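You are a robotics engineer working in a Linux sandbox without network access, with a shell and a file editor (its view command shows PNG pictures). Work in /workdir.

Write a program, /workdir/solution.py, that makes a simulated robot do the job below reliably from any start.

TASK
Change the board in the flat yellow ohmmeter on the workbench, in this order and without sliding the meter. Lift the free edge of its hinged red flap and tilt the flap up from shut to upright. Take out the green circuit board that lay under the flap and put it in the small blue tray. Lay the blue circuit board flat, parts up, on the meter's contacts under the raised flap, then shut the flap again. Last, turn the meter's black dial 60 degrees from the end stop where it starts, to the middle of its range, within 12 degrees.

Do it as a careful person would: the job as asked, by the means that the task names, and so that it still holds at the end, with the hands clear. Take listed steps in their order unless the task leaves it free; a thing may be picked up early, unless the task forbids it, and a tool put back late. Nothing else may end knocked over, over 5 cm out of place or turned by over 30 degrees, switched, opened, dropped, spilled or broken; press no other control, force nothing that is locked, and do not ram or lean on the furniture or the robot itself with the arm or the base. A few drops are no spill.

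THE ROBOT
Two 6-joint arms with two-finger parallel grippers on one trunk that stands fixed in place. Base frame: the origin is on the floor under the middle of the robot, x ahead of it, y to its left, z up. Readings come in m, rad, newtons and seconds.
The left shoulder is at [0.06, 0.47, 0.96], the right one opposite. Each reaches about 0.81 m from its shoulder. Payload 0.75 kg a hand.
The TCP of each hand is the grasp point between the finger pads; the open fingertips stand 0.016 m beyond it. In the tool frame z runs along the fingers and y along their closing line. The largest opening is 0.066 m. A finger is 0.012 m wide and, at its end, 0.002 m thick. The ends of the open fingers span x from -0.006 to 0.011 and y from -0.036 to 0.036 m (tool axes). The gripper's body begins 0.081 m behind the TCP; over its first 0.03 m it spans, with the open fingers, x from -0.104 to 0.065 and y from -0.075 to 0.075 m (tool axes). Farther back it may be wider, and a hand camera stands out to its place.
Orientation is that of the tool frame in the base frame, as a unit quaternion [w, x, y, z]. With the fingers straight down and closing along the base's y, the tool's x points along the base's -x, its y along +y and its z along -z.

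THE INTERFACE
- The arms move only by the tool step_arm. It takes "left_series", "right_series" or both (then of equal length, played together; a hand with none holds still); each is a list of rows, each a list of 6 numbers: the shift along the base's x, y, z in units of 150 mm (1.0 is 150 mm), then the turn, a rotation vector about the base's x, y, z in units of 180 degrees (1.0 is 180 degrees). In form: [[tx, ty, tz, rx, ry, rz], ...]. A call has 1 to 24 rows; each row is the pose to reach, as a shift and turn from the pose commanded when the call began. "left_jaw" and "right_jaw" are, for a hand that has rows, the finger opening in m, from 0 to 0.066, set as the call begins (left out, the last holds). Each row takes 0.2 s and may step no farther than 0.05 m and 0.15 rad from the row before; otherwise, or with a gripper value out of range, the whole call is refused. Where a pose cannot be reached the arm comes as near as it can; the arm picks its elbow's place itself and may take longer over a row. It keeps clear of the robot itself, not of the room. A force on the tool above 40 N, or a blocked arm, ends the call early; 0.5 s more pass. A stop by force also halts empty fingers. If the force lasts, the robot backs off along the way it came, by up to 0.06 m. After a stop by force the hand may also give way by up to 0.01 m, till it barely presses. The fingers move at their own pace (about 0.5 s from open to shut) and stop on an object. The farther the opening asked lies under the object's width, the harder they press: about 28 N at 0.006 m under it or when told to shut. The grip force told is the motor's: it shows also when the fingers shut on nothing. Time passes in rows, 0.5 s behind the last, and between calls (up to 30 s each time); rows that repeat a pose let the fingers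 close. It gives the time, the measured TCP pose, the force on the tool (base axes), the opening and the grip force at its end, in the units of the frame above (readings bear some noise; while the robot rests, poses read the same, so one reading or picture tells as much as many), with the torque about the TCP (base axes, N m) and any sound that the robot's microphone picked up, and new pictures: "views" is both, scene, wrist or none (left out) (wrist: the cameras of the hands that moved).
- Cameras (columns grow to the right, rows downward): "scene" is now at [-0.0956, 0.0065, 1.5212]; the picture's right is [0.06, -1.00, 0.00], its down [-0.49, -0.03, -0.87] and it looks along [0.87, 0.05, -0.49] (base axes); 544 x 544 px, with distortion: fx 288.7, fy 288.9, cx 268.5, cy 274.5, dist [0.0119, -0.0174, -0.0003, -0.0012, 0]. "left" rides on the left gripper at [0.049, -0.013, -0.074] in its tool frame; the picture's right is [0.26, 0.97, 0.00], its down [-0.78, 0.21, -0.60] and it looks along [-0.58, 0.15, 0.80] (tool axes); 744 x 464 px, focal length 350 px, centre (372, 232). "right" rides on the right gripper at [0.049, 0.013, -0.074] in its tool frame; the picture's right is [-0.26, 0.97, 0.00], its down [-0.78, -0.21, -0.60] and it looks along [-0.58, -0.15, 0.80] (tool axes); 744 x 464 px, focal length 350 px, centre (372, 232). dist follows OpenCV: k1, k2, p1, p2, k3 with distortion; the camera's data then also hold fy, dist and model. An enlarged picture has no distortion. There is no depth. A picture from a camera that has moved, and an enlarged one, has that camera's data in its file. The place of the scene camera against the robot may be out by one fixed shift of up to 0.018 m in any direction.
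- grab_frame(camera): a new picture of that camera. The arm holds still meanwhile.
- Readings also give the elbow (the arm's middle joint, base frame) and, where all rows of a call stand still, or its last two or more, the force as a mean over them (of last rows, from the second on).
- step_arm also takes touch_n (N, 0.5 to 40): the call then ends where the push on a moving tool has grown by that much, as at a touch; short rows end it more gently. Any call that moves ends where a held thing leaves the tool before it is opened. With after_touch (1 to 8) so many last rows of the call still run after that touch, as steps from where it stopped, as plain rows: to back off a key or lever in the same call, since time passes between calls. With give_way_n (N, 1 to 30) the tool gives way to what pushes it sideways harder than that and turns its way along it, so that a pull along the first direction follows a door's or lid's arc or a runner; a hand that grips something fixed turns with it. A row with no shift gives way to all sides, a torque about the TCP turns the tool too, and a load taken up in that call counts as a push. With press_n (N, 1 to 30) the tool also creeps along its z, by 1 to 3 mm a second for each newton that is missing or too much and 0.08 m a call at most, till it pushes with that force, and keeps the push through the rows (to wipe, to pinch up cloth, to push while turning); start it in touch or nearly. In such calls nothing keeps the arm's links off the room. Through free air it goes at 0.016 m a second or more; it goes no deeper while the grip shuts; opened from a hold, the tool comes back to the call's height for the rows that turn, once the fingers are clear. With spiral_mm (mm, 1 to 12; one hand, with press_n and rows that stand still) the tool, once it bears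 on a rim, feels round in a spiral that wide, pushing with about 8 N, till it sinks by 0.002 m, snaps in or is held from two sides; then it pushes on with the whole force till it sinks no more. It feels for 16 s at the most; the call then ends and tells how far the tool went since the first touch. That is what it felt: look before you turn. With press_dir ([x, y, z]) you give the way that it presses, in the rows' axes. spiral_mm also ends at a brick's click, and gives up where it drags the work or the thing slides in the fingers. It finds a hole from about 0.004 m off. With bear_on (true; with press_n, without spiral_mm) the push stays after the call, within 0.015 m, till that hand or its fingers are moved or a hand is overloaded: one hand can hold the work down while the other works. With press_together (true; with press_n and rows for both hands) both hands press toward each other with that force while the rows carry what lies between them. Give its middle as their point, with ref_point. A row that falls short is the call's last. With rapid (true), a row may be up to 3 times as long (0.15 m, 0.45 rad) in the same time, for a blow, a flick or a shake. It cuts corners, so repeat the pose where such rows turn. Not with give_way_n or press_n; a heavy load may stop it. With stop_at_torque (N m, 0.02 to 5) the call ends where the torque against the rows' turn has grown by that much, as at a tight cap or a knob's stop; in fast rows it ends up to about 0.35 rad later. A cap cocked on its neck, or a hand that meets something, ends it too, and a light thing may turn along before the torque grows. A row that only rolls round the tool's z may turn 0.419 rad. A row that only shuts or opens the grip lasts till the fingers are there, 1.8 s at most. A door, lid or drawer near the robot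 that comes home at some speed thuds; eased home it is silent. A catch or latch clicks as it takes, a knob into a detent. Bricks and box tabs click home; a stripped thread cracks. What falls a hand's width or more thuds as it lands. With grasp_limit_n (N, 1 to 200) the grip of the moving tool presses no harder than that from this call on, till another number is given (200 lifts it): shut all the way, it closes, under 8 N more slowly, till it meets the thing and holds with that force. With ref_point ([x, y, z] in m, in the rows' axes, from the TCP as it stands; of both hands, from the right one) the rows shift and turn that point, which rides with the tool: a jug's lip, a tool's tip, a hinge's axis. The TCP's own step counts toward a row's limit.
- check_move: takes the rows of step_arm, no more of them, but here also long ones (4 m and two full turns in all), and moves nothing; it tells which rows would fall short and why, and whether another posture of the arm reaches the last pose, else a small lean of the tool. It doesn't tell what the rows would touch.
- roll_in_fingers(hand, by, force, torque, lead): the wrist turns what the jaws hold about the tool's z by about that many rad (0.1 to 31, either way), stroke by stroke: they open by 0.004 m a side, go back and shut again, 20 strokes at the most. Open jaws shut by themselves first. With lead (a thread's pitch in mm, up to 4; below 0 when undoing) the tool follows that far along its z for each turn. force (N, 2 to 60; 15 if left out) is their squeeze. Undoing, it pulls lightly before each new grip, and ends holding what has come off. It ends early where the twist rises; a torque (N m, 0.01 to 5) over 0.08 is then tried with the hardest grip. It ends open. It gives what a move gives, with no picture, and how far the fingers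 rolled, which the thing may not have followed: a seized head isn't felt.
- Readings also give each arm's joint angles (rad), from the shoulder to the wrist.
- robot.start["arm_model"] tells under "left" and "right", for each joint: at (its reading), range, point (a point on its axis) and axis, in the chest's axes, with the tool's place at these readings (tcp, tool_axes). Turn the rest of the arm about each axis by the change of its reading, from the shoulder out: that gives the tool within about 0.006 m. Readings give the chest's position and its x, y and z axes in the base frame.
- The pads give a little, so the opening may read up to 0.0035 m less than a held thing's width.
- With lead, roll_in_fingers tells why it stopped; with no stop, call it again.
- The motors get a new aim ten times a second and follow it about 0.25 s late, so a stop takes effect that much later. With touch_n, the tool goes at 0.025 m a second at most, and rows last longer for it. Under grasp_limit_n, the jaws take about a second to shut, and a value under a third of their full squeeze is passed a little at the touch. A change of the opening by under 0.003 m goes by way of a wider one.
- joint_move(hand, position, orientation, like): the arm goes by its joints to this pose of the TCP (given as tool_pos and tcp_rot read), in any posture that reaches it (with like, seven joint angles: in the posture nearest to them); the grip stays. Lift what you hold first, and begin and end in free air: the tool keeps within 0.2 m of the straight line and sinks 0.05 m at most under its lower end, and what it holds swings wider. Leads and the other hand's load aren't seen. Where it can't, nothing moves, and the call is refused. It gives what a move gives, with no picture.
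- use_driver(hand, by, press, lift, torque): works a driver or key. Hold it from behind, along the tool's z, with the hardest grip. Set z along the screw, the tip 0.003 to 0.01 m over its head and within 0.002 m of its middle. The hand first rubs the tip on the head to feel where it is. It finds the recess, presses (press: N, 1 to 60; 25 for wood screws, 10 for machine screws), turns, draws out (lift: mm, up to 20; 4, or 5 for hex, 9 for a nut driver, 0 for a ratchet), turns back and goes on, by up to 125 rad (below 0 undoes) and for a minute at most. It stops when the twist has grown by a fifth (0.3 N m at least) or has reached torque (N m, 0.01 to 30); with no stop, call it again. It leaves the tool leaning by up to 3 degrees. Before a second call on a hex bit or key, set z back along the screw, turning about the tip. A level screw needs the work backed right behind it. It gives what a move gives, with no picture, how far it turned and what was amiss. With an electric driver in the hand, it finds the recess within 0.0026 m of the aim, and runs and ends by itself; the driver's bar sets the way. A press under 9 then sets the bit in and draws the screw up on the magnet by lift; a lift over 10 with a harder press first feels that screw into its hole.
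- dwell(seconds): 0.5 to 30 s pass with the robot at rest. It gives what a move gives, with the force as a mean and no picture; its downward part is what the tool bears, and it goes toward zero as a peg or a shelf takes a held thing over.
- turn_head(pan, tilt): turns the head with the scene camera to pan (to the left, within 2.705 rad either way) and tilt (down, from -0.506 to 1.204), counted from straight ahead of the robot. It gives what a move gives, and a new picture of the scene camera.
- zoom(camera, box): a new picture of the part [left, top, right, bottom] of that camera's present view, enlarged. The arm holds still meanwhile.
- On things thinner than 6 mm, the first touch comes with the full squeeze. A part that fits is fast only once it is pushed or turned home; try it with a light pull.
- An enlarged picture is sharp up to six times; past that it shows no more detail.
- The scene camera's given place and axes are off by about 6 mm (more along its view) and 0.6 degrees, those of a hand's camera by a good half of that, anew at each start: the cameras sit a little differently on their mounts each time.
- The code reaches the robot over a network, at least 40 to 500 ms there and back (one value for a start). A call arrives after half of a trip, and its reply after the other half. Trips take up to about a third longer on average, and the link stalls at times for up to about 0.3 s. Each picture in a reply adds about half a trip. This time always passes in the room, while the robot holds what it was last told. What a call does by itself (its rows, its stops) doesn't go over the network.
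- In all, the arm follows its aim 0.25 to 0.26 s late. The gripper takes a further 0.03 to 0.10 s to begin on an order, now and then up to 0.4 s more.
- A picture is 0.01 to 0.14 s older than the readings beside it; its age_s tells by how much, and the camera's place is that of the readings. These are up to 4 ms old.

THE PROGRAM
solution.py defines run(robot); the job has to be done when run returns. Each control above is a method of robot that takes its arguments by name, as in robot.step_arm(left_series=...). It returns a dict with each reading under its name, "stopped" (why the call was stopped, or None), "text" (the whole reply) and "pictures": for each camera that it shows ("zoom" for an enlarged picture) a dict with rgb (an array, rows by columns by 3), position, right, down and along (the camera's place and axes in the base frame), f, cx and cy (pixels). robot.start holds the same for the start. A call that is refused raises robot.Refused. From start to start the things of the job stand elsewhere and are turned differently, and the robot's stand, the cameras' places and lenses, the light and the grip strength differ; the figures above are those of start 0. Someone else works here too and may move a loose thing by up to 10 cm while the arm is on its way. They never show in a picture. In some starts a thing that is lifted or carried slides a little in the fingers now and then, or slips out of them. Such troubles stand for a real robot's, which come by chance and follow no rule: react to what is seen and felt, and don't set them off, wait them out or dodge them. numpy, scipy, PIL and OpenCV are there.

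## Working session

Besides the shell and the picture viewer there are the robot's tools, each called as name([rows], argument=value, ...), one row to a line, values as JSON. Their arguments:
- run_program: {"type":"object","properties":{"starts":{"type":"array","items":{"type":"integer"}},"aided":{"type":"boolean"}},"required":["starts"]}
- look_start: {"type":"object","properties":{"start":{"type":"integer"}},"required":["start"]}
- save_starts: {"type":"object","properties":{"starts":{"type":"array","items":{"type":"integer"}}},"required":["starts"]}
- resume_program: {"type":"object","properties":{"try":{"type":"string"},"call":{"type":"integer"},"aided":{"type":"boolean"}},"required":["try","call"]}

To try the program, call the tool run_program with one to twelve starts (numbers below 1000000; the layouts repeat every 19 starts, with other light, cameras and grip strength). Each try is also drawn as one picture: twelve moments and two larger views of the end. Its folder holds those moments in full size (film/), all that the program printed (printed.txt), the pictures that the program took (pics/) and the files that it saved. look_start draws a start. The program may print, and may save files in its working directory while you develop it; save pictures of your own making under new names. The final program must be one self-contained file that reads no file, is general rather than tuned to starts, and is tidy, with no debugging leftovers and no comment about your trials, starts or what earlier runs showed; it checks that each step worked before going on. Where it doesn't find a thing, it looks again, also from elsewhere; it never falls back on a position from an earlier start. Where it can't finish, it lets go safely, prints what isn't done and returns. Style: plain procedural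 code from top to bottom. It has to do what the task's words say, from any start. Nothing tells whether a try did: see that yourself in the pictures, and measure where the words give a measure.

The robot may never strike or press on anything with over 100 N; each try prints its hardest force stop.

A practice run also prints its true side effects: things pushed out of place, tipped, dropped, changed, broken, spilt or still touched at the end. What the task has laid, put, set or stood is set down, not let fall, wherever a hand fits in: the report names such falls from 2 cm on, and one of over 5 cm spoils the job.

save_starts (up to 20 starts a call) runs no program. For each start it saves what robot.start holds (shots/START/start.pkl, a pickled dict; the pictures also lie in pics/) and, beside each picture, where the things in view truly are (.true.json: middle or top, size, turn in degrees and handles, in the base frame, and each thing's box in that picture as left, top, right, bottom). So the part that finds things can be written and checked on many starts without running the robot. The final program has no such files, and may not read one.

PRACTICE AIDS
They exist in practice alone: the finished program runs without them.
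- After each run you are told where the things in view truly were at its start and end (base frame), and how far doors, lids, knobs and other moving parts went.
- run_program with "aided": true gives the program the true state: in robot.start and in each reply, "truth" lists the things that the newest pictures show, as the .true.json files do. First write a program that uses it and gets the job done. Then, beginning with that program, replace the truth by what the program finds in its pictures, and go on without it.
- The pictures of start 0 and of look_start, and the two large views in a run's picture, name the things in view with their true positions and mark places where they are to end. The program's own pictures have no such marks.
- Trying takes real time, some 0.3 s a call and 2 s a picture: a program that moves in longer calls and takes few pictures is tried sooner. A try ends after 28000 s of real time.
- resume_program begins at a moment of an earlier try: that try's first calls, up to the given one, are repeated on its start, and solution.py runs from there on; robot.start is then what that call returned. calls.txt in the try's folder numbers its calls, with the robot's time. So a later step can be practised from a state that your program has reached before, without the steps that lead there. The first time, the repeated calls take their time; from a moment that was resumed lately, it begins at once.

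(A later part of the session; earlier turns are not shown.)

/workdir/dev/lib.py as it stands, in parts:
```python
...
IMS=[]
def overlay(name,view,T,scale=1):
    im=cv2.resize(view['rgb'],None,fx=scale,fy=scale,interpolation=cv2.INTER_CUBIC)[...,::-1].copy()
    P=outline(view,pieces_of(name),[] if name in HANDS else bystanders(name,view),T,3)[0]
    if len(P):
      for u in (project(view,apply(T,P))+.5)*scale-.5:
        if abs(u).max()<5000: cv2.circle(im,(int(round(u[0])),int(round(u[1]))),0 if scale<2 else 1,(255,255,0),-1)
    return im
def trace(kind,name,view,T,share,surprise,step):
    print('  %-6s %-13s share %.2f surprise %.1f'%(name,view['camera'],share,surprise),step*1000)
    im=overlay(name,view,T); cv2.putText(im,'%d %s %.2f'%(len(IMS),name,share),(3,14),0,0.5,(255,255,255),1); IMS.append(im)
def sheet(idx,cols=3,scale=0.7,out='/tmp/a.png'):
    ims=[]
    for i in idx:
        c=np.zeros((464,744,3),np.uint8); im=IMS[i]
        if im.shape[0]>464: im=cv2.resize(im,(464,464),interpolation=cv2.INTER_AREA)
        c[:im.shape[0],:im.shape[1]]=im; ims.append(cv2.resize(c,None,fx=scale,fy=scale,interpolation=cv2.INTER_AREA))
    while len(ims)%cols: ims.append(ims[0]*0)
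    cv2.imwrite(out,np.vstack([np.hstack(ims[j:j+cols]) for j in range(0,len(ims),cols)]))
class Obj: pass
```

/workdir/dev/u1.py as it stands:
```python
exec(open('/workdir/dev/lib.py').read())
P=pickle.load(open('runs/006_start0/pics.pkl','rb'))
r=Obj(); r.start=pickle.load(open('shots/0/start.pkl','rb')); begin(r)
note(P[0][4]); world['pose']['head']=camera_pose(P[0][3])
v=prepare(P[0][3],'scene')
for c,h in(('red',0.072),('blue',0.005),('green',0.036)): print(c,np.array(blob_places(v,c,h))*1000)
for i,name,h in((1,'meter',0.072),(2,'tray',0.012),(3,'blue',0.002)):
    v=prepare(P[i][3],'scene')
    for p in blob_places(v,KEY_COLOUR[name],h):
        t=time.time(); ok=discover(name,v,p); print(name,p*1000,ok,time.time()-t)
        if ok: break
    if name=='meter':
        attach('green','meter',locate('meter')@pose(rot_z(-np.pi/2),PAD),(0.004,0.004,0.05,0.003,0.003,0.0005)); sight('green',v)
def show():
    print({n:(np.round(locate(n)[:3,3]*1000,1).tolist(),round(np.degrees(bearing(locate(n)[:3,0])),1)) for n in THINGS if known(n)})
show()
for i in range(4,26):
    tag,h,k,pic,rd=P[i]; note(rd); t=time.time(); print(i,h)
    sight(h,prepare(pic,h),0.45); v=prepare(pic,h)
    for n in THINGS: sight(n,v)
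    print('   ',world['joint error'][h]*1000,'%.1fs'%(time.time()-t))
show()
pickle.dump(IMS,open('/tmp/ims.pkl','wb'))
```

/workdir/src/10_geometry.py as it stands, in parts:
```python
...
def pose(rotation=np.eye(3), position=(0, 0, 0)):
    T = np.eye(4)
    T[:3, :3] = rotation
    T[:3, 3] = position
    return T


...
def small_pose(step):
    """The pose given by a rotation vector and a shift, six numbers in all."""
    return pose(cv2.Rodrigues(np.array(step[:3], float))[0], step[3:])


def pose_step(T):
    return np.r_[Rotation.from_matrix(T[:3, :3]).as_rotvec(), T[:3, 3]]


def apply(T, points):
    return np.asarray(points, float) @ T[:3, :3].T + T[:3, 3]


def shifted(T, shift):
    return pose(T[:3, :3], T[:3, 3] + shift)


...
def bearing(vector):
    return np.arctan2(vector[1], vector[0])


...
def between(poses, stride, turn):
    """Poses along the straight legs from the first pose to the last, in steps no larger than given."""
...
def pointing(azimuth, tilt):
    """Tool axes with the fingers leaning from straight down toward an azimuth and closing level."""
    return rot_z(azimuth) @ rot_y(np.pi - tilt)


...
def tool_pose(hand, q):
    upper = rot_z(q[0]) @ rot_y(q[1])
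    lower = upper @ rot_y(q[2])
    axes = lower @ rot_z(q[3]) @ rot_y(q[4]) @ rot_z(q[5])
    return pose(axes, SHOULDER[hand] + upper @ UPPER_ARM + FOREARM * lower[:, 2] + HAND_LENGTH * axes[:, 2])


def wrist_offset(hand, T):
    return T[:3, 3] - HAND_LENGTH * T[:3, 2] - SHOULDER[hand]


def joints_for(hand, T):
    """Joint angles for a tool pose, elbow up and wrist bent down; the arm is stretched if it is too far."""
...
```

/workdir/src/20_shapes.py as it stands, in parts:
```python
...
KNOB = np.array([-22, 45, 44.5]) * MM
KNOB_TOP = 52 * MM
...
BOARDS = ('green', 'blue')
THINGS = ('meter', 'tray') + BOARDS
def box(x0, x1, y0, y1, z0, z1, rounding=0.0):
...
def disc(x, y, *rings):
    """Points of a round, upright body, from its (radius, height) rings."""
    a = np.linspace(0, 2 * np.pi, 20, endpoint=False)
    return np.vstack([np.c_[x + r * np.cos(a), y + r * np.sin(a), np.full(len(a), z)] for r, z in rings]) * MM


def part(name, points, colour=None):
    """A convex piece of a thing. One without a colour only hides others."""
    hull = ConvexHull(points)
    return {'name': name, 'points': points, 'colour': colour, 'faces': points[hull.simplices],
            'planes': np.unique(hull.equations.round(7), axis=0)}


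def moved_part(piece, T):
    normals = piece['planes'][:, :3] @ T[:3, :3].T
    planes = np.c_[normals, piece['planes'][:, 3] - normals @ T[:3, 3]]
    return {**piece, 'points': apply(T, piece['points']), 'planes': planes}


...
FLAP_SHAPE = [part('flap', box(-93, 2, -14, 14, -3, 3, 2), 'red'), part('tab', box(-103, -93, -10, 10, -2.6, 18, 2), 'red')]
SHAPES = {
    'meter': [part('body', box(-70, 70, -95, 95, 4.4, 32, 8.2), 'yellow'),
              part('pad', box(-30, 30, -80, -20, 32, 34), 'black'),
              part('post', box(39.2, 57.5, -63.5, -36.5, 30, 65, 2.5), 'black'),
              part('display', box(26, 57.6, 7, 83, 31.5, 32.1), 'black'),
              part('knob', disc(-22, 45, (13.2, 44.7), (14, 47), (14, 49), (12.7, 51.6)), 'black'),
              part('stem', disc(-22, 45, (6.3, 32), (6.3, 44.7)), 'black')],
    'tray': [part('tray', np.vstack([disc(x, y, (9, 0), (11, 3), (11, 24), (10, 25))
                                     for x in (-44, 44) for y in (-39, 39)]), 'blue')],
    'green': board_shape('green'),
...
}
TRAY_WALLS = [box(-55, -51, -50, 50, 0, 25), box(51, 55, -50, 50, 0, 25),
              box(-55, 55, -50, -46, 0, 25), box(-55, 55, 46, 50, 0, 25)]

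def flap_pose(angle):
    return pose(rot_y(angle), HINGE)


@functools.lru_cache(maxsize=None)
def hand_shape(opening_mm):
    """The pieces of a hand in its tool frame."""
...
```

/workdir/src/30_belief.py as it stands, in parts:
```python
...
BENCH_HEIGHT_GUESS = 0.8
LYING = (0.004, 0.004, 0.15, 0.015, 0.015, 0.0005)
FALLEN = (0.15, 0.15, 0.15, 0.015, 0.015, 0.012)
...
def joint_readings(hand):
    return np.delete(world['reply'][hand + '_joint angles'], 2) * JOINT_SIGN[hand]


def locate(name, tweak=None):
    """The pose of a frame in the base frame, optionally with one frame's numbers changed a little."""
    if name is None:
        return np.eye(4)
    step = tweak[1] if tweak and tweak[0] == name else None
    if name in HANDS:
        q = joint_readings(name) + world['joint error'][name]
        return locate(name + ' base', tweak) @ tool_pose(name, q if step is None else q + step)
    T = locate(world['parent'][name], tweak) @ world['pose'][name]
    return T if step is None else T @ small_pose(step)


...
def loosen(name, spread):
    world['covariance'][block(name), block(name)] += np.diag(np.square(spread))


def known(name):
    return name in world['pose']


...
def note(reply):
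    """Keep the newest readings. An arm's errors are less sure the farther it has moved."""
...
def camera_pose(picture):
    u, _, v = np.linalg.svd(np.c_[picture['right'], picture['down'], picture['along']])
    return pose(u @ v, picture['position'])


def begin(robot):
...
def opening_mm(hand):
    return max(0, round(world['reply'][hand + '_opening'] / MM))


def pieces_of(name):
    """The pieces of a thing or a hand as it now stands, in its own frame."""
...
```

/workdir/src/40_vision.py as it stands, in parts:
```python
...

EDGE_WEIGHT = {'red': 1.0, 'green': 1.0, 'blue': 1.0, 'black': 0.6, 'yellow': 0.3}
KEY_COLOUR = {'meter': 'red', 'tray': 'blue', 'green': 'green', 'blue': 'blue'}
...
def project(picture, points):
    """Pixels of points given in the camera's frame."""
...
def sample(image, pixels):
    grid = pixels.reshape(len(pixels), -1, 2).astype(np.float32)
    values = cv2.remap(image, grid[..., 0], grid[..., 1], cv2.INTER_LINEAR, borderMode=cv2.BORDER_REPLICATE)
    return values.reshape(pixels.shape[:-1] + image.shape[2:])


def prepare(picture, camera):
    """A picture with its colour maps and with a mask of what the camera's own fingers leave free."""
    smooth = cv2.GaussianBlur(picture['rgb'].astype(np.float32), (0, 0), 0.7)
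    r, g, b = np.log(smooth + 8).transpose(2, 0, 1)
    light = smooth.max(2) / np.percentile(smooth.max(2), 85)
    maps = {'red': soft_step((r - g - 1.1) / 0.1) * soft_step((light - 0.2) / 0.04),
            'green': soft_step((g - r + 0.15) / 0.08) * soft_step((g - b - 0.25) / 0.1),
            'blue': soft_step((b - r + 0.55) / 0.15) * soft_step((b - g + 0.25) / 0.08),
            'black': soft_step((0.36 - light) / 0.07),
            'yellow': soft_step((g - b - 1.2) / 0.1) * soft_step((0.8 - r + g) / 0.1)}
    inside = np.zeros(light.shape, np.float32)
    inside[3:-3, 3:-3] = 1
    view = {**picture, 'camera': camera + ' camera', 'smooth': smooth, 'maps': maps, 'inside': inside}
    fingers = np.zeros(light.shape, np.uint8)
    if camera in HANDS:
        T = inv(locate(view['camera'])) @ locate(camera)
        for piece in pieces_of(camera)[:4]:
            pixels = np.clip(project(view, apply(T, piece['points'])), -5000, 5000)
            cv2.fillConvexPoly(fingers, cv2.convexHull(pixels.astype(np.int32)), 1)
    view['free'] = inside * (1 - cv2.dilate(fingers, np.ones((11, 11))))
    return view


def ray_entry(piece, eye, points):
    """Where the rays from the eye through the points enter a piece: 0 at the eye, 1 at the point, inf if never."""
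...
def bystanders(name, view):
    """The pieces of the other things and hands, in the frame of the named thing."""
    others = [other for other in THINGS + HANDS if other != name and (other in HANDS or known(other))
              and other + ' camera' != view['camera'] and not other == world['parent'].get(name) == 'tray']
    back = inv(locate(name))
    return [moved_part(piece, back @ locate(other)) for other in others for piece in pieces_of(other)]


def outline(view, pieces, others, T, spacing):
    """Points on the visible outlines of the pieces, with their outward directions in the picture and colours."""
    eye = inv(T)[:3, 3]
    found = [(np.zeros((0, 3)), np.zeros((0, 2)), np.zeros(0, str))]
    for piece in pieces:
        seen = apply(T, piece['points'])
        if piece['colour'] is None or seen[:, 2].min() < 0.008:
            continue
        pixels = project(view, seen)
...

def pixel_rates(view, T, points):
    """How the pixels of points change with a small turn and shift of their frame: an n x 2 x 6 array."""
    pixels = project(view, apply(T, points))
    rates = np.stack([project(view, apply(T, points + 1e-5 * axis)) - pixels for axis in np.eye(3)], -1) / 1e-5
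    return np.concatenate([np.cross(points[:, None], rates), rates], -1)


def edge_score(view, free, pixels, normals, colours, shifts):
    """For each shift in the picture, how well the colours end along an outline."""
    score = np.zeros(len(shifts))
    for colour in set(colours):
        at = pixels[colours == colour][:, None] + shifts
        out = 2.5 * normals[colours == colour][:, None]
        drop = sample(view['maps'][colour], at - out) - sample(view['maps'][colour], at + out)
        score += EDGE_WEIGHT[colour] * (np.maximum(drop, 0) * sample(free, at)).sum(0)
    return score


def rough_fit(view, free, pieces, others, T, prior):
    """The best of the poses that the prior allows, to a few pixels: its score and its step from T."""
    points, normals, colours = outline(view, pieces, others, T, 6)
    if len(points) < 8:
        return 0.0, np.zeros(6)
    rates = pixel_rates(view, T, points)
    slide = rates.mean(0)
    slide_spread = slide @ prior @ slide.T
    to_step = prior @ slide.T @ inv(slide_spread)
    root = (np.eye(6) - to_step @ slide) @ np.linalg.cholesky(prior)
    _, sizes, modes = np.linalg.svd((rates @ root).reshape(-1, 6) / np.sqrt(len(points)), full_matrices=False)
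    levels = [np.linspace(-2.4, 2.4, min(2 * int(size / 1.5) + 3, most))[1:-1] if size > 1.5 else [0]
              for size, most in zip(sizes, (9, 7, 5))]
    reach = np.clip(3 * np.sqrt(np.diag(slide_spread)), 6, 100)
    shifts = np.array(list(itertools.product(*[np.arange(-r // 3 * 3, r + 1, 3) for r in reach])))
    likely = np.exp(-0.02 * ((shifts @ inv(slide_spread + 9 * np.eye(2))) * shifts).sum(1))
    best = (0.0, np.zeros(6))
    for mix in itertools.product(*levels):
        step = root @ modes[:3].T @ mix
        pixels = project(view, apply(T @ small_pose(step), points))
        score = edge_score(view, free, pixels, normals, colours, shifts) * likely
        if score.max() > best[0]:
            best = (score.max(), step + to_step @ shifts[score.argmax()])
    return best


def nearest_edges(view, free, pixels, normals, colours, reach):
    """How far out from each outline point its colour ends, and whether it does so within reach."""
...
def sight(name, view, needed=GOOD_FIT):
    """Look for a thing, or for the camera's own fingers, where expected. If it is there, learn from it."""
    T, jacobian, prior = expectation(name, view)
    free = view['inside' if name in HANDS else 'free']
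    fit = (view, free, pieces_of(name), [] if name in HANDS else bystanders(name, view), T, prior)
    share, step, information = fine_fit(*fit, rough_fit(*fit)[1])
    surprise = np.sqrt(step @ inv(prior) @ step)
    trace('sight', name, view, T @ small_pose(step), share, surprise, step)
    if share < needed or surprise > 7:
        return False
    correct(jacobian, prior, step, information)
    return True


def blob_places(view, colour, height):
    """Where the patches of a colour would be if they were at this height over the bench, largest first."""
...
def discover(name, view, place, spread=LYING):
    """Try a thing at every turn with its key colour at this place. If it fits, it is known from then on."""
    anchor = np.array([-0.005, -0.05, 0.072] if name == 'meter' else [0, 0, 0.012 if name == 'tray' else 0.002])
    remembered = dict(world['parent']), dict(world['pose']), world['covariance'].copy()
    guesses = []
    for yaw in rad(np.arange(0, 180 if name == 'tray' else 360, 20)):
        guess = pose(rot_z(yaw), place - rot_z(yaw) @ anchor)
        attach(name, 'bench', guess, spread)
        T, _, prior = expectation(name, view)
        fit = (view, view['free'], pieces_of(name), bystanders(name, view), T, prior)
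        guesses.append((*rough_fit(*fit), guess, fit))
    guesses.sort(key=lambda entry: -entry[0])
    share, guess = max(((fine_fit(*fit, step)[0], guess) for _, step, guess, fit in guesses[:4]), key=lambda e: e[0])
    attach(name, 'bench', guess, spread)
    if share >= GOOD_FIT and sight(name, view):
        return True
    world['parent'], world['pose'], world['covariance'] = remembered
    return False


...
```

```bash
cd /workdir && python3 - <<'EOF'
import re
s=open('src/40_vision.py').read()
a=s.index('def outline('); b=s.index('def pixel_rates')
s=s[:a]+'''def rim(view, piece, T, spacing):
    """Points spaced round the outline of one piece, in its own frame, and their outward directions in the picture."""
    seen = apply(T, piece['points'])
    pixels = project(view, seen)
    a = cv2.convexHull(pixels.astype(np.float32), returnPoints=False)[:, 0]
    b = np.roll(a, -1)
    sides = pixels[b] - pixels[a]
    lengths = norm(sides, axis=1) + 1e-9
    ends = np.r_[0, np.cumsum(lengths)]
    along = np.arange(spacing / 2, ends[-1], max(spacing, ends[-1] / 200))
    k = np.searchsorted(ends, along) - 1
    t = (along - ends[k]) / lengths[k]
    t = t * seen[a[k], 2] / (t * seen[a[k], 2] + (1 - t) * seen[b[k], 2])
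    points = piece['points'][a[k]] * (1 - t[:, None]) + piece['points'][b[k]] * t[:, None]
    return points, np.c_[sides[k, 1], -sides[k, 0]] / lengths[k, None]


def outline(view, pieces, others, T, spacing):
    """The points of the pieces' outlines that should show as edges, with their outward directions and colours."""
    eye = inv(T)[:3, 3]
    size = np.array(view['free'].shape[::-1])
    spans = [(other, project(view, apply(T, other['points']))) for other in pieces + others]
    found = [(np.zeros((0, 3)), np.zeros((0, 2)), np.zeros(0, str))]
    for piece in pieces:
        if piece['colour'] is None or apply(T, piece['points'])[:, 2].min() < 0.008:
            continue
        points, normals = rim(view, piece, T, spacing)
        pixels = project(view, apply(T, points))
        depth = apply(T, points)[:, 2]
        margin = np.c_[normals, np.zeros(len(points))] * (2 * depth[:, None] / view['f']) @ T[:3, :3]
        keep = ((pixels > -60) & (pixels < size + 60)).all(1)
        for other, span in spans:
            near = keep & ((pixels > span.min(0) - 3) & (pixels < span.max(0) + 3)).all(1)
            if other is piece or not near.any():
                continue
            clear = ray_entry(other, eye, (points - margin)[near]) > 1 - 0.0008 / depth[near]
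            beside = ray_entry(other, eye, (points + margin)[near])
            if other['colour'] == piece['colour'] or other['name'] == 'finger':
                clear &= np.isinf(beside)
            elif other['name'] != 'body':
                clear &= beside > 1 - 0.004 / depth[near]
            if piece['name'] == 'plate' and other['colour'] == 'black':
                clear &= np.isinf(beside) | (points[near, 2] > 0.0008)
            keep[near] = clear
        found.append((points[keep], normals[keep], np.full(keep.sum(), piece['colour'])))
    return [np.concatenate(column) for column in zip(*found)]


'''+s[b:]
s=s.replace("""    free = view['inside' if name in HANDS else 'free']
    fit = (view, free, pieces_of(name), [] if name in HANDS else bystanders(name, view), T, prior)
""","""    if name in HANDS:
        fit = (view, view['inside'], pieces_of(name)[:4], [], T, prior)
    else:
        fit = (view, view['free'], pieces_of(name), bystanders(name, view), T, prior)
""")
s=s.replace("""    rates = pixel_rates(view, T, points)
    slide = rates.mean(0)""","""    points, normals, colours = [column[::len(points) // 150 + 1] for column in (points, normals, colours)]
    rates = pixel_rates(view, T, points)
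    slide = rates.mean(0)""")
s=s.replace("    guesses = []\n    for yaw in rad(np.arange(0, 180 if name == 'tray' else 360, 20)):","    guesses = []\n    for yaw in rad(np.arange(0, 180 if name == 'tray' else 360, 20)):")
open('src/40_vision.py','w').write(s)
s=open('dev/lib.py').read()
s=s.replace("outline(view,pieces_of(name),[]","outline(view,pieces_of(name)[:4] if name in HANDS else pieces_of(name),[]")
open('dev/lib.py','w').write(s)
s=open('src/30_belief.py').read()
s=s.replace("LYING = (0.004, 0.004, 0.15, 0.015, 0.015, 0.0005)","LYING = (0.004, 0.004, 0.12, 0.008, 0.008, 0.0005)")
open('src/30_belief.py','w').write(s)
EOF
python3 -m cProfile -s cumtime dev/u1.py > /tmp/o.txt 2>&1; grep -E "True|False|^  (left|right)|\] [0-9.]+s" /tmp/o.txt | head -60; grep -A22 "Ordered by" /tmp/o.txt
```

```text
meter [599.6 -78.1 872. ] True 27.410871505737305
tray [666.7 151.5 809.6] True 1.4805209636688232
blue [ 690.4 -208.2  800.1] True 1.9276890754699707
  right  right camera  share 0.75 surprise 2.6 [ 3.4 -3.3 -8.1 -5.5  1.2  3.1]
    [ 0.   7.5 -4.5 26.  -1.6 43.7] 1.6s
  right  right camera  share 0.81 surprise 0.5 [ 1.2 -0.5 -1.2 -0.1  0.   0. ]
    [-0.6  7.4 -5.5 25.5  0.2 45.4] 1.0s
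  right  right camera  share 0.86 surprise 0.4 [ 0.  -0.4 -1.3 -0.  -0.   0.1]
    [-0.5  7.  -3.6 24.9 -3.3 43.8] 1.0s
  right  right camera  share 0.68 surprise 0.3 [ 0.3 -0.4 -0.7 -0.  -0.   0.1]
    [-0.8  5.3 -3.4 26.6 -2.6 43.5] 1.0s
  right  right camera  share 0.64 surprise 0.3 [ 0.2 -0.6 -0.6 -0.  -0.   0.1]
    [ 0.4  2.  -0.8 26.6 -1.6 47.3] 1.0s
  right  right camera  share 0.87 surprise 0.2 [ 0.3 -0.4  0.  -0.   0.   0.1]
    [-1.2  1.5 -1.4 33.3 -1.9 35.8] 1.0s
  right  right camera  share 0.55 surprise 0.2 [-0.1  0.1 -0.2  0.   0.   0. ]
    [-1.4  2.2 -0.9 34.6 -1.1 32. ] 0.9s
  right  right camera  share 0.81 surprise 0.3 [ 0.4  0.  -0.6 -0.  -0.   0. ]
    [-0.7  2.5 -0.4 35.2 -2.  32.5] 0.9s
  right  right camera  share 0.75 surprise 0.2 [-0.1 -0.3 -0.4 -0.  -0.  -0. ]
    [-3.9 -0.1  1.1 26.  -2.6 37.9] 1.0s
  right  right camera  share 0.60 surprise 0.2 [-0.  -0.  -0.4 -0.  -0.   0. ]
    [-4.3 -0.9  2.2 26.7 -3.1 36.7] 1.1s
  right  right camera  share 0.58 surprise 0.2 [ 0.3 -0.3  0.1 -0.   0.   0. ]
    [-3.2 -1.4  3.2 26.2 -0.5 41.2] 1.0s
  right  right camera  share 0.84 surprise 0.2 [-0.1 -0.2 -0.4 -0.  -0.  -0. ]
    [-2.9 -2.1  3.4 26.2 -1.8 38.8] 0.9s
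  right  right camera  share 0.76 surprise 0.0 [ 0.   0.  -0.1 -0.   0.   0. ]
    [-2.2 -3.7  4.8 28.9 -2.1 39.3] 0.8s
  right  right camera  share 0.81 surprise 0.1 [ 0.  -0.1  0.  -0.   0.   0. ]
    [-3.3 -2.5  3.6 32.  -0.9 35. ] 0.6s
  right  right camera  share 0.88 surprise 0.2 [ 0.1  0.1 -0.2  0.   0.  -0. ]
    [-3.4 -3.   3.5 31.5  0.3 36.1] 0.6s
  right  right camera  share 0.79 surprise 0.1 [-0.2 -0.1  0.2 -0.   0.   0. ]
    [-4.  -2.9  2.  30.9 -1.5 35.2] 0.9s
  left   left camera   share 0.86 surprise 0.6 [ 0.8  1.1  2.3  1.   0.7 -0.3]
    [-10.6  -2.1   7.1  50.2  -0.4  41.6] 1.7s
  left   left camera   share 0.80 surprise 0.3 [ 0.5 -0.3  1.   0.  -0.  -0. ]
    [-10.9  -2.2   6.   50.7  -1.1  41.7] 0.9s
  left   left camera   share 0.79 surprise 0.2 [ 0.4 -0.1  0.8  0.   0.  -0. ]
    [-11.6  -2.4   7.1  55.2  -1.6  41.9] 0.9s
  left   left camera   share 0.70 surprise 0.2 [ 0.5  0.1  0.3 -0.  -0.   0. ]
    [-13.1  -1.4   6.5  55.   -3.2  35. ] 1.1s
  left   left camera   share 0.85 surprise 0.2 [ 0.2  0.4  0.5  0.   0.  -0. ]
    [-13.2  -1.4   6.7  54.9  -3.3  35.1] 0.9s
  left   left camera   share 0.72 surprise 0.1 [ 0.3  0.1  0.1 -0.  -0.   0. ]
    [-13.2  -1.4   6.7  54.8  -3.3  35.1] 0.9s
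        1    0.000    0.000    0.000    0.000 argparse.py:1022(_StoreFalseAction)
        1    0.000    0.000    0.000    0.000 argparse.py:1003(_StoreTrueAction)
   Ordered by: cumulative time

   ncalls  tottime  percall  cumtime  percall filename:lineno(function)
    382/1    0.011    0.000   56.462   56.462 {built-in method builtins.exec}
        1    0.062    0.062   56.462   56.462 u1.py:1(<module>)
      159    0.134    0.001   31.446    0.198 40_vision.py:137(rough_fit)
        3    0.004    0.001   30.818   10.273 40_vision.py:243(discover)
      791   13.149    0.017   29.051    0.037 40_vision.py:126(edge_score)
      114    0.009    0.000   19.176    0.168 40_vision.py:212(sight)
     8884    0.236    0.000   16.118    0.002 40_vision.py:25(sample)
     8884   13.620    0.002   13.620    0.002 {remap}
      126    0.396    0.003   10.391    0.082 40_vision.py:183(fine_fit)
      904    2.365    0.003    9.935    0.011 40_vision.py:88(outline)
   381426    5.508    0.000    5.508    0.000 {method 'reduce' of 'numpy.ufunc' objects}
       48    0.739    0.015    5.085    0.106 40_vision.py:31(prepare)
       56    0.008    0.000    4.224    0.075 __init__.py:1(<module>)
   113178    0.134    0.000    3.976    0.000 {method 'max' of 'numpy.ndarray' objects}
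   113201    0.074    0.000    3.842    0.000 _methods.py:41(_amax)
      159    0.008    0.000    2.826    0.018 40_vision.py:205(expectation)
      159    0.123    0.001    2.816    0.018 30_belief.py:57(relative)
      114    0.009    0.000    2.634    0.023 <string>:12(trace)
      114    0.099    0.001    2.566    0.023 <string>:5(overlay)
    36863    2.233    0.000    2.233    0.000 {method 'astype' of 'numpy.ndarray' objects}
```

```bash
cd /workdir && python3 - <<'EOF'
s=open('src/40_vision.py').read()
s=s.replace('''def edge_score(view, free, pixels, normals, colours, shifts):
    """For each shift in the picture, how well the colours end along an outline."""''','''def edge_score(view, free, pixels, normals, colours, shifts, width):
    """For each shift in the picture, how well the colours end within a width of an outline."""''')
s=s.replace("out = 2.5 * normals","out = width * normals")
s=s.replace("def rough_fit(view, free, pieces, others, T, prior):","def rough_fit(view, free, pieces, others, T, prior, farthest=100):")
s=s.replace('''    reach = np.clip(3 * np.sqrt(np.diag(slide_spread)), 6, 100)
    shifts = np.array(list(itertools.product(*[np.arange(-r // 3 * 3, r + 1, 3) for r in reach])))
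''','''    reach = np.clip(3 * np.sqrt(np.diag(slide_spread)), 6, farthest)
    pitch = max(3, reach.max() / 20)
    shifts = pitch * np.array(list(itertools.product(*[range(-n, n + 1) for n in (reach / pitch).astype(int)])))
''')
s=s.replace("colours, shifts) * likely","colours, shifts, 0.8 * pitch) * likely")
s=s.replace("guesses.append((*rough_fit(*fit), guess, fit))","guesses.append((*rough_fit(*fit, 6 + 0.012 * view['f'] / T[2, 3]), guess, fit))")
s=s.replace("light = smooth.max(2) / np.percentile(smooth.max(2), 85)","light = np.maximum.reduce(cv2.split(smooth))\n    light /= np.percentile(light[::4, ::4], 85)")
open('src/40_vision.py','w').write(s)
EOF
cat >> dev/u1.py <<'EOF'
sheet([2]+[i for i in range(len(IMS)) if i>4 and i%5==1][-6:][1:],3,0.8)
EOF
python3 dev/u1.py > /tmp/o.txt 2>&1; grep -E "True|False|^\{" /tmp/o.txt
```

```text
meter [599.6 -78.1 872. ] True 3.719251871109009
tray [653.5 151.8 809.7] True 0.7536118030548096
blue [ 677.1 -208.   800. ] True 1.0428831577301025
{'meter': ([595.1, -29.0, 797.9], np.float64(-0.0)), 'tray': ([647.1, 149.9, 797.9], np.float64(14.6)), 'green': ([595.6, -78.0, 831.9], np.float64(-89.9)), 'blue': ([676.9, -208.1, 797.9], np.float64(133.9))}
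{'meter': ([595.2, -30.4, 799.8], np.float64(0.3)), 'tray': ([646.9, 148.4, 799.4], np.float64(14.7)), 'green': ([597.0, -80.3, 833.5], np.float64(-89.6)), 'blue': ([678.7, -210.1, 799.1], np.float64(134.1))}
```

View /tmp/a.png

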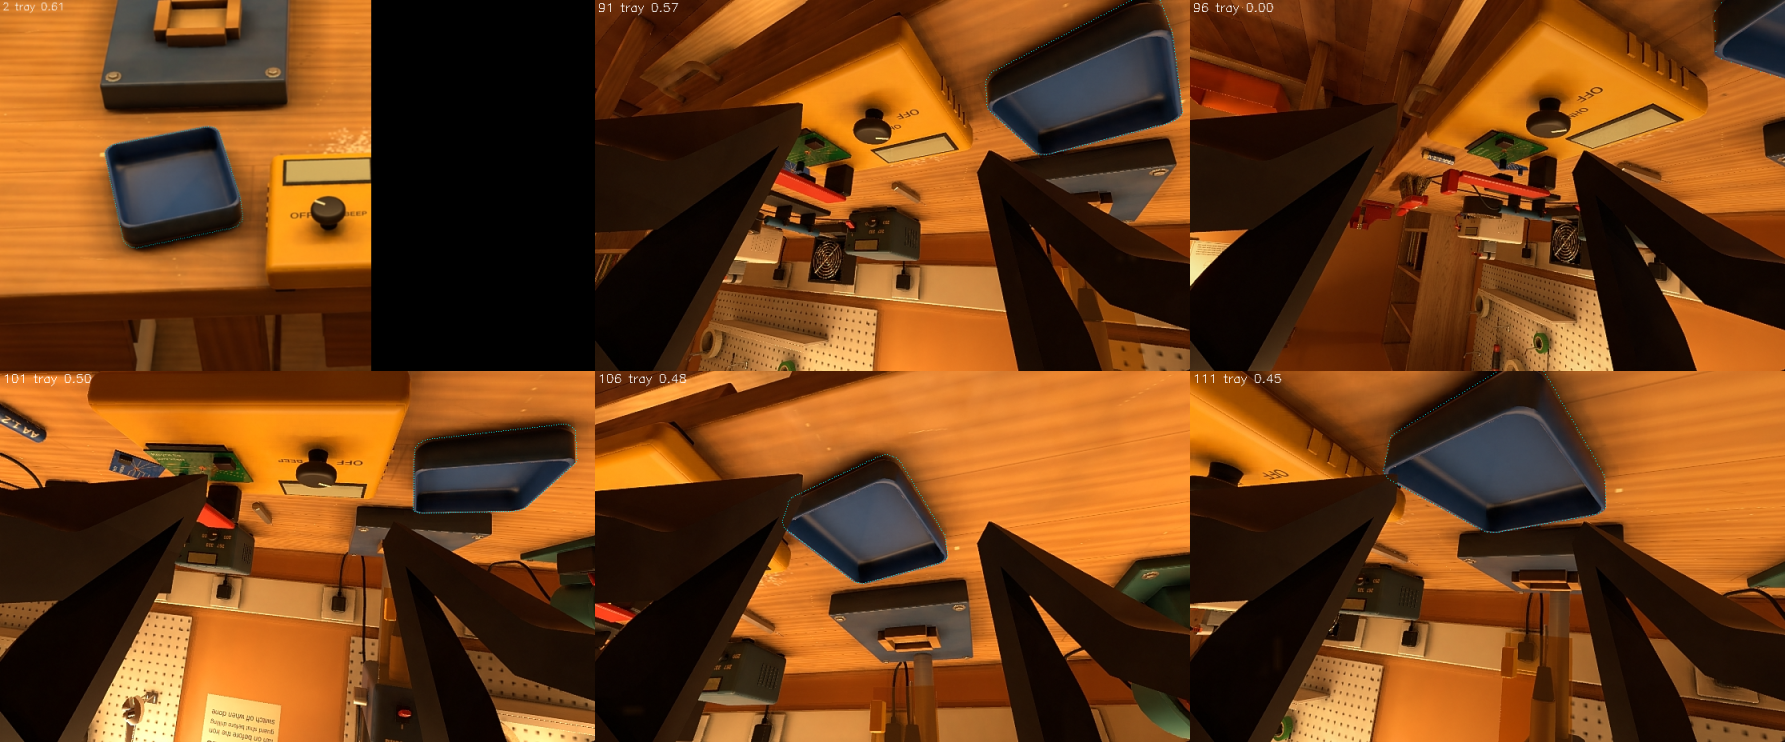

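```bash
cd /workdir && python3 - <<'EOF'
s=open('src/40_vision.py').read()
s=s.replace("    inside = np.zeros(light.shape, np.float32)\n","    maps['dark'] = np.maximum(maps['blue'], maps['black'])\n    inside = np.zeros(light.shape, np.float32)\n")
s=s.replace("'blue': 1.0, 'black'","'blue': 1.0, 'dark': 1.0, 'black'")
open('src/40_vision.py','w').write(s)
s=open('src/20_shapes.py').read()
s=s.replace("for x in (-44, 44) for y in (-39, 39)]), 'blue')]","for x in (-44, 44) for y in (-39, 39)]), 'dark')]")
open('src/20_shapes.py','w').write(s)
EOF
cat > dev/u2.py <<'EOF'
exec(open('/workdir/dev/lib.py').read())
from scipy.optimize import least_squares
P=pickle.load(open('runs/006_start0/pics.pkl','rb'))
r=Obj(); r.start=pickle.load(open('shots/0/start.pkl','rb')); begin(r)
note(P[0][4]); world['pose']['head']=camera_pose(P[0][3])
tr=trace; trace=lambda *a:0
V=[]
for i,name,h in((1,'meter',0.072),(2,'tray',0.012),(3,'blue',0.002)):
    v=prepare(P[i][3],'scene')
    for p in blob_places(v,KEY_COLOUR[name],h):
        if discover(name,v,p): break
    if name=='tray': V.append((v,inv(locate(v['camera']))@locate('tray')))
for i in range(4,26):
    tag,h,k,pic,rd=P[i]; note(rd)
    sight(h,prepare(pic,h),0.45); v=prepare(pic,h)
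    for n in ('meter','blue'): sight(n,v)
    if sight('tray',v,0.3) and i>=20: V.append((v,inv(locate(v['camera']))@locate('tray')))
print([ (h,pose_step(locate(h+' base'))*1000) for h in HANDS], pose_step(world['pose']['scene camera'])*1000)
def shape(x): 
    a,b,r0,r1,r2,z1,z2=x
    return [dict(name='tray',colour='dark',points=np.vstack([disc(X,Y,(r0,0),(r1,z1),(r2,z2-1),(r2-1,z2)) for X in(-a,a) for Y in(-b,b)]))]
x=np.array([44,39,9,11,11,3,25.]); D=np.zeros((len(V),6))
for reach in (8,6,4,3,3):
    M=[]
    for (v,T),d in zip(V,D):
        T=T@small_pose(d); p,n=rim(v,shape(x)[0],T,4); px=project(v,apply(T,p)); g,f=nearest_edges(v,v['free'],px,n,np.full(len(p),'dark'),reach); f&=sample(v['free'],px)>.5
        M.append(((px+n*g[:,None])[f]))
    def res(y):
        o=[]
        for k,(v,T) in enumerate(V):
            hull=cv2.convexHull(project(v,apply(T@small_pose(y[7+6*k:13+6*k]/1000),shape(y[:7])[0]['points'])).astype(np.float32))
            o.append([cv2.pointPolygonTest(hull,(float(a),float(b)),True) for a,b in M[k]])
        return np.r_[np.concatenate(o),y[7:]/np.tile([3,3,3,.7,.7,.7],len(V)),(y[:7]-[44,39,9,11,11,3,25])/2]
    y0=np.r_[x,D.ravel()*1000]
    def jac(y): r0=res(y); return np.array([(res(y+e*0.05)-r0)/0.05 for e in np.eye(len(y))]).T
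    s=least_squares(res,y0,jac,loss='soft_l1',max_nfev=4); x=s.x[:7]; D=s.x[7:].reshape(-1,6)/1000; print(x,np.median(abs(s.fun)))
EOF
python3 dev/u2.py
```

```text
[('left', array([ 0. ,  0. ,  0. , -3.8,  3.8, -1.3])), ('right', array([ 0. ,  0. ,  0. , -4.9,  1.3, -0.5]))] [-9.8  6.9 -7.6 -4.3 -3.2 -5.8]
[45.  38.2 10.3 10.3 11.9  2.7 24.8] 0.6795814822673054
[42.1 35.3 12.6 11.1 14.9  3.  25.7] 0.5311901805323531
[42.3 35.6 12.2 11.  14.6  3.  25.3] 0.4216701797570057
[42.4 35.8 12.1 11.  14.3  3.  25.4] 0.3932051655006002
[42.3 35.7 12.1 11.  14.4  3.  25.4] 0.40957081835003045
```

```bash
cd /workdir && python3 - <<'EOF'
s=open('src/20_shapes.py').read()
s=s.replace("""disc(x, y, (9, 0), (11, 3), (11, 24), (10, 25))
                                     for x in (-44, 44) for y in (-39, 39)]""","""disc(x, y, (11.8, 0), (14, 24.3), (13, 25.2))
                                     for x in (-41.5, 41.5) for y in (-36, 36)]""")
a=s.index("TRAY_WALLS"); b=s.index("def flap_pose")
s=s[:a]+'''TRAY_WALLS = [part('wall', box(*sides, 0, 25))
              for sides in ((-55, -51, -50, 50), (51, 55, -50, 50), (-55, 55, -50, -46), (-55, 55, 46, 50))]


'''+s[b:]
a=s.index("@functools.lru_cache(maxsize=None)\ndef hand_points")
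s=s[:a]+'''def surface_points(piece, spacing):
    points = []
    for a, b, c in piece['faces']:
        count = int(max(norm(b - a), norm(c - a), norm(c - b)) / spacing) + 1
        i, j = np.nonzero(np.add.outer(range(count + 1), range(count + 1)) <= count)
        points.append(a + (np.outer(i, b - a) + np.outer(j, c - a)) / count)
    points = np.vstack(points)
    return np.vstack([piece['points'], points[np.unique(np.round(points / spacing), axis=0, return_index=True)[1]]])


@functools.lru_cache(maxsize=None)
def hand_points(opening_mm):
    return np.vstack([surface_points(piece, 0.004 if piece['name'] == 'tip' else 0.012)
                      for piece in hand_shape(opening_mm)])


BOARD_POINTS = surface_points(SHAPES['green'][0], 0.005)


'''
open('src/20_shapes.py','w').write(s)
EOF
cat > src/50_motion.py <<'EOF'
# ---------------------------------------------------------------- reach and clearance

def other_hand(hand):
    return HANDS[1 - HANDS.index(hand)]


def strain(hand, *poses):
    """How awkward the worst of these tool poses is for an arm; inf if one is out of its reach."""
    worst = 0.0
    for T in poses:
        T = shifted(T, -world['pose'][hand + ' base'][:3, 3])
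        reach = norm(wrist_offset(hand, T))
        q = joints_for(hand, T) if reach < WRIST_REACH else None
        if q is None or (q < JOINT_LOW).any() or (q > JOINT_HIGH).any():
            return np.inf
        worst = max(worst, max(0, (reach - 0.57) / 0.02) ** 2 + max(0, (0.45 - q[4]) / 0.2) ** 2)
    return worst


def obstacles(skip=(), **poses):
    """The known things as boxes, but for the named things and pieces. Poses may be given in place of the known."""
    boxes = [(inv(locate('bench')), np.array([-9, -9, -1.0]), np.array([9, 9, 0.0]))] if 'bench' not in skip else []
    for name in THINGS:
        if name in skip or not known(name) or world['parent'][name] in HANDS:
            continue
        T = poses.get(name, locate(name))
        groups = [(T, TRAY_WALLS if name == 'tray' else SHAPES[name])]
        if name == 'meter':
            groups.append((T @ flap_pose(world['flap']), FLAP_SHAPE))
        boxes += [(inv(frame), piece['points'].min(0), piece['points'].max(0))
                  for frame, pieces in groups for piece in pieces if piece['name'] not in skip]
    return boxes


def gap(points, boxes):
    """The least distance from points in the base frame to the boxes; below zero inside one."""
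    least = np.inf
    for back, low, high in boxes:
        local = back[:3, :3] @ points.T + back[:3, 3:]
        outside = np.maximum(low[:, None] - local, local - high[:, None])
        distance = norm(np.maximum(outside, 0), axis=0) + np.minimum(np.maximum.reduce(outside), 0)
        least = min(least, distance.min())
    return least


def hand_gap(T, opening, boxes):
    return gap(apply(T, hand_points(round(opening / MM))), boxes)


def gap_between_hands(T, opening, other_T, other_opening):
    points = apply(inv(other_T) @ T, hand_points(round(opening / MM)))
    return min((piece['planes'][:, :3] @ points.T + piece['planes'][:, 3:]).max(0).min()
               for piece in hand_shape(round(other_opening / MM)))


def room_cost(room, wanted, least):
    """No cost with the wanted room, a growing one with less, and inf under the least."""
    return np.inf if room < least else 3 * max(0, (wanted - room) / (wanted - least)) ** 2


def cheapest(options):
    """The choice of the cheapest (quick cost, function for a further cost, choice); None if all cost inf."""
    best_cost, best = np.inf, None
    for cost, further, choice in sorted(options, key=lambda option: option[0]):
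        if cost >= best_cost:
            break
        cost += further()
        if cost < best_cost:
            best_cost, best = cost, choice
    return best


# ---------------------------------------------------------------- moving the arms

def load_of(hand):
    return next((name for name in BOARDS if known(name) and world['parent'][name] == hand), None)


def readings_for(hand, T):
    return joints_for(hand, inv(locate(hand + ' base')) @ T) - world['joint error'][hand]


def lag(hand, q):
    """How far each joint's command has to lead its reading, while the angle falls and while it rises."""
    radius = norm(wrist_offset(hand, tool_pose(hand, q))[:2])
    falling = [-0.003, -0.0135 - 0.068 * radius, -0.016, -0.008, -0.008, -0.008]
    rising = [0.003, -0.004, 0.001, 0.008, 0.005, 0.008]
    return np.sort(np.array([falling, rising]) + world['lag'][hand], axis=0)


def jump(hand, q):
    """Go to these joint readings by the robot's own joint move, which also fixes the commanded pose anew."""
    command = q + lag(hand, q).mean(0)
    T = tool_pose(hand, command)
    x, y, z, w = Rotation.from_matrix(T[:3, :3]).as_quat().tolist()
    note(world['robot'].joint_move(hand=hand, position=T[:3, 3].tolist(), orientation=[w, x, y, z],
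                                   like=np.insert(command * JOINT_SIGN[hand], 2, 0).tolist()))
    world['command'][hand] = command


def play(hand, commands, opening=None, **options):
    """Send joint commands as rows. False if the arm was stopped or fell short."""
    rows = []
    for a, b in zip([world['command'][hand]] + commands, commands):
        step = pose_step(inv(tool_pose(hand, a)) @ tool_pose(hand, b))
        count = int(max(norm(step[3:]) / 0.045, norm(step[:3]) / 0.135)) + 1
        rows += [a + (b - a) * i / count for i in range(1, count + 1)]
    if opening is not None:
        options[hand + '_jaw'] = opening
    for first in range(0, len(rows), 24):
        origin = tool_pose(hand, world['command'][hand])
        targets = [tool_pose(hand, q) for q in rows[first:first + 24]]
        options[hand + '_series'] = [
            np.r_[(T[:3, 3] - origin[:3, 3]) / 0.15, pose_step(T @ inv(origin))[:3] / np.pi].tolist() for T in targets]
        reply = note(world['robot'].step_arm(**options))
        world['command'][hand] = rows[first:first + 24][-1]
        if reply['stopped'] or 'out of reach' in reply['text']:
            trace('stop', hand, reply)
            world['command'][hand] = joint_readings(hand) + lag(hand, joint_readings(hand)).mean(0)
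            return False
    return True


def follow(hand, path, opening=None, free=True):
    """Lead an arm through joint readings, allowing for the friction of its joints. Free moves teach that friction."""
    q = joint_readings(hand)
    lead = world['command'][hand] - q
    commands = []
    for target in path:
        falling, rising = lag(hand, target)
        lead = np.clip(lead + (rising - falling) * (target - q) / 0.002, falling, rising)
        commands.append(target + lead)
        q = target
    done = play(hand, commands + commands[-1:], opening)
    if done and free:
        miss = np.clip(q - joint_readings(hand), -0.01, 0.01)
        world['lag'][hand] = np.clip(world['lag'][hand] + np.array([lead == falling, lead == rising]) * miss, -0.02, 0.02)
    trace('move', hand, q)
    return done


def glide(hand, *poses, stride=0.012, opening=None, free=True):
    """Move the tool along straight legs through these true poses, one stride in each row."""
    path = between([locate(hand), *poses], stride, 4 * stride)
    return follow(hand, [readings_for(hand, T) for T in path], opening, free)


def settle(hand, T, tolerance=0.0012):
    for _ in range(3):
        if norm(locate(hand)[:3, 3] - T[:3, 3]) > tolerance:
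            glide(hand, T)


def set_opening(hand, opening):
    """Move only the fingers, and give the opening that they come to."""
    play(hand, [world['command'][hand]] * 4, opening)
    return world['reply'][hand + '_opening']


def swing_path(hand, poses):
    """Joint readings along legs that are straight in the joints."""
    marks = [joint_readings(hand)] + [readings_for(hand, T) for T in poses]
    path = []
    for a, b in zip(marks, marks[1:]):
        distance = norm(tool_pose(hand, a)[:3, 3] - tool_pose(hand, b)[:3, 3])
        count = int(max(distance / 0.028, np.abs(b - a).max() / 0.1)) + 1
        path += [a + (b - a) * i / count for i in range(1, count + 1)]
    return path


def travel(hand, goal, opening=WIDE_OPEN):
    """Take an empty hand to a pose in free air, by the shortest way that keeps clear."""
    start = locate(hand)
    boxes = obstacles()
    other = other_hand(hand), locate(other_hand(hand))

    def room(T):
        between_hands = gap_between_hands(T, opening, other[1], opening_mm(other[0]) * MM)
        return min(hand_gap(T, opening, boxes), between_hands)

    def drawn_in(T, rise, pull):
        outward = np.r_[wrist_offset(hand, T)[:2], 0]
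        return shifted(T, rise * UP - pull * outward / norm(outward))

    wanted = min(0.025, room(start) - 0.003, room(goal) - 0.003)
    best = (-np.inf, None)
    for rise, pull in ((0, 0), (0.03, 0.02), (0.05, 0.06), (0.1, 0.1), (0.15, 0.15)):
        stations = [T for T in (drawn_in(start, rise, pull), drawn_in(goal, rise, pull)) if strain(hand, T) < np.inf]
        path = swing_path(hand, stations * (rise > 0) + [goal])
        least = min(room(locate(hand + ' base') @ tool_pose(hand, q + world['joint error'][hand])) for q in path)
        best = max(best, (least, path), key=lambda entry: entry[0])
        if least >= wanted:
            break
    if best[0] < min(wanted, 0.003):
        raise RuntimeError(f'the {hand} hand finds no clear way')
    world['lag'][hand] *= 0.5
    follow(hand, best[1], opening)


def carry(hand, goal):
    """Take a held board to a pose, level and as low as the things on the way allow."""
    start = locate(hand)
    points = np.vstack([hand_points(opening_mm(hand)), apply(world['pose'][load_of(hand)], BOARD_POINTS)])
    boxes = obstacles()
    wanted = min(0.015, gap(apply(start, points), boxes) - 0.002, gap(apply(goal, points), boxes) - 0.002)
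    options = []
    for rise, pull in itertools.product((0, 0.015, 0.03, 0.05), (0, 0.015, 0.03, 0.05)):
        height = max(start[2, 3], goal[2, 3]) + rise
        inward = -pull * locate('meter')[:3, 0]
        stations = [shifted(T, (height - T[2, 3]) * UP + inward) for T in (start, goal)] + [goal]
        path = between([start] + stations, 0.012, 0.1)
        cost = 30 * rise + 40 * pull + (0 if strain(hand, *path[1:]) < np.inf else np.inf)
        options.append((cost, lambda path=path: room_cost(min(gap(apply(T, points), boxes) for T in path),
                                                          wanted, min(0.003, wanted - 0.002)), stations))
    stations = cheapest(options)
    if stations is None:
        raise RuntimeError(f'the {hand} hand finds no clear way for the board')
    glide(hand, *stations, stride=0.02)


def rest_pose(hand):
    """Folded near its shoulder, out of the head's view of the work."""
    outward = 1 if hand == 'left' else -1
    facing = bearing(locate('head')[:3, 2])
    waist = facing + 0.15 * outward if outward * facing < 0.5 else facing - 1.3 * outward
    return tool_pose(hand, np.array([np.clip(waist, -0.6, 0.6), -0.55, 1.9, 0, 1.6, 0]))


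def withdraw(hand):
    if load_of(hand) is None and norm(locate(hand)[:3, 3] - rest_pose(hand)[:3, 3]) > 0.05:
        travel(hand, rest_pose(hand))


EOF
cat > src/60_looking.py <<'EOF'
# ---------------------------------------------------------------- looking

def scene_view(place=None):
    """A picture of the scene camera, enlarged round a place if one is given."""
    if place is None:
        return prepare(note(world['robot'].grab_frame(camera='scene'))['pictures']['scene'], 'scene')
    lens = world['scene lens']
    seen = apply(inv(locate('scene camera')), place)
    half = max(0.16 * lens['f'] / seen[2], 45)
    x, y = np.clip(project(lens, seen), half, np.array(lens['rgb'].shape[1::-1]) - half).tolist()
    reply = note(world['robot'].zoom(camera='scene', box=[x - half, y - half, x + half, y + half]))
    return prepare(reply['pictures']['zoom'], 'scene')


def hand_view(hand):
    """A picture of a hand's camera. Open fingers in it show how the camera sits on the hand."""
    picture = note(world['robot'].grab_frame(camera=hand))['pictures'][hand]
    if opening_mm(hand) > 60:
        sight(hand, prepare(picture, hand), 0.55)
    return prepare(picture, hand)


def face(pan, tilt):
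    picture = note(world['robot'].turn_head(pan=float(pan), tilt=float(tilt)))['pictures']['scene']
    world['pose']['head'] = camera_pose(picture)
    world['scene lens'] = picture
    loosen('scene camera', (0.003,) * 3 + (0.004,) * 3)


def viewing_pose(hand, place, azimuth):
    """A tool pose from which the hand's camera sees a place from a good way off; None if there is none."""
    boxes = obstacles()
    options = []
    for tilt, turn, distance in itertools.product(rad([15, 25, 35]), rad([0, -20, 20]), (0.2, 0.25, 0.3)):
        axes = pointing(azimuth + turn, tilt)
        mount = world['pose'][hand + ' camera']
        T = pose(axes, place - axes @ apply(mount, distance * np.array([0, -0.35, 0.94])))
        options.append((strain(hand, T) + abs(turn) + 2 * tilt + 5 * distance,
                        lambda T=T: room_cost(hand_gap(T, WIDE_OPEN, boxes), 0.05, 0.025), T))
    return cheapest(options)


def views_of(place):
    """Pictures of a place, the cheapest first: from the head, with the arms away, then from the free hands."""
    yield scene_view(place)
    for hand in HANDS:
        withdraw(hand)
    yield scene_view(place)
    for turn in rad([0, 30, -30]):
        for hand in sorted(HANDS, key=lambda hand: norm(place - SHOULDER[hand])):
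            T = viewing_pose(hand, place, bearing(place - SHOULDER[hand]) + turn)
            if T is not None and load_of(hand) is None and norm(place - SHOULDER[hand]) < 0.82:
                withdraw(other_hand(hand))
                travel(hand, T)
                yield hand_view(hand)


def spot(name, view, spread=LYING):
    """Find a thing anywhere in a picture."""
    height = {'meter': 0.072, 'tray': 0.012}.get(name, 0.002)
    return any(discover(name, view, place, spread) for place in blob_places(view, KEY_COLOUR[name], height)[:5])


def find(name):
    """Search the bench for a thing: round where it was last, then wherever its colour shows, then from the hands."""
    places = [locate(name)[:3, 3]] if known(name) else []
    if places and spot(name, scene_view(places[0])):
        return
    for hand in HANDS:
        withdraw(hand)
    blobs = blob_places(scene_view(), KEY_COLOUR[name], 0.072 if name == 'meter' else 0.005)
    middle = locate('meter')[:3, 3] if known('meter') else apply(locate('head'), [0, 0, 0.9])
    for place in sorted(blobs, key=lambda place: norm(place - middle))[:6]:
        if spot(name, scene_view(place)):
            return
    places += [middle + side * locate('meter' if known('meter') else None)[:3, 1] for side in (0.2, -0.2, 0)]
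    for place in places:
        if any(spot(name, view) for view in itertools.islice(views_of(place), 1, 4)):
            return
    raise RuntimeError(f'cannot find the {name}')


def flap_angle_in(view):
    """The angle at which the flap shows in a picture of the meter; None if it is hidden."""
    T = inv(locate(view['camera'])) @ locate('meter')
    others = SHAPES['meter'] + bystanders('meter', view)

    def fit(angle):
        pieces = [moved_part(piece, flap_pose(angle)) for piece in FLAP_SHAPE]
        points, normals, colours = outline(view, pieces, others, T, 4)
        if len(points) < 30:
            return 0.0, angle
        pixels = project(view, apply(T, points))
        miss, found = nearest_edges(view, view['free'], pixels, normals, colours, 5)
        return (found * np.exp(-0.5 * (miss / 2) ** 2)).sum() / (sample(view['free'], pixels).sum() + 10), angle

    rough = max(map(fit, rad(np.arange(0, 103, 3))))[1]
    share, angle = max(map(fit, rough + rad(np.arange(-2, 2.1, 0.5))))
    trace('flap', view, share, angle)
    return angle if share > 0.55 else None


def dial_angle_in(view):
    """Where the white mark on the knob points in the meter's frame; None if it does not show."""
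    T = inv(locate(view['camera'])) @ locate('meter')
    angles = rad(np.arange(-180, 180, 2))
    spokes = np.c_[np.cos(angles), np.sin(angles), 0 * angles][:, None] * np.linspace(0.005, 0.011, 7)[:, None]
    pixels = project(view, apply(T, spokes + np.r_[KNOB[:2], KNOB_TOP]))
    light = sample(view['smooth'][..., 1].copy(), pixels).mean(1)
    bright = np.maximum(light - (light.max() + np.median(light)) / 2, 0)
    pointer = bright @ np.exp(1j * angles) / (bright.sum() + 1e-9)
    trace('dial', view, light, pointer)
    if sample(view['free'], pixels).min() < 0.5 or light.max() < 1.6 * np.median(light) + 10 or abs(pointer) < 0.95:
        return None
    return np.angle(pointer)


def measure(what, angle_in):
    for view in views_of(locate('meter')[:3, 3]):
        angle = angle_in(view) if sight('meter', view) else None
        if angle is not None:
            return angle
    raise RuntimeError(f'cannot see the {what}')


def measure_flap():
    world['flap sure'] = False
    world['flap'] = max(0.0, measure('flap', flap_angle_in))
    world['flap sure'] = True
    return world['flap']


EOF
```

```text
(no output)
```

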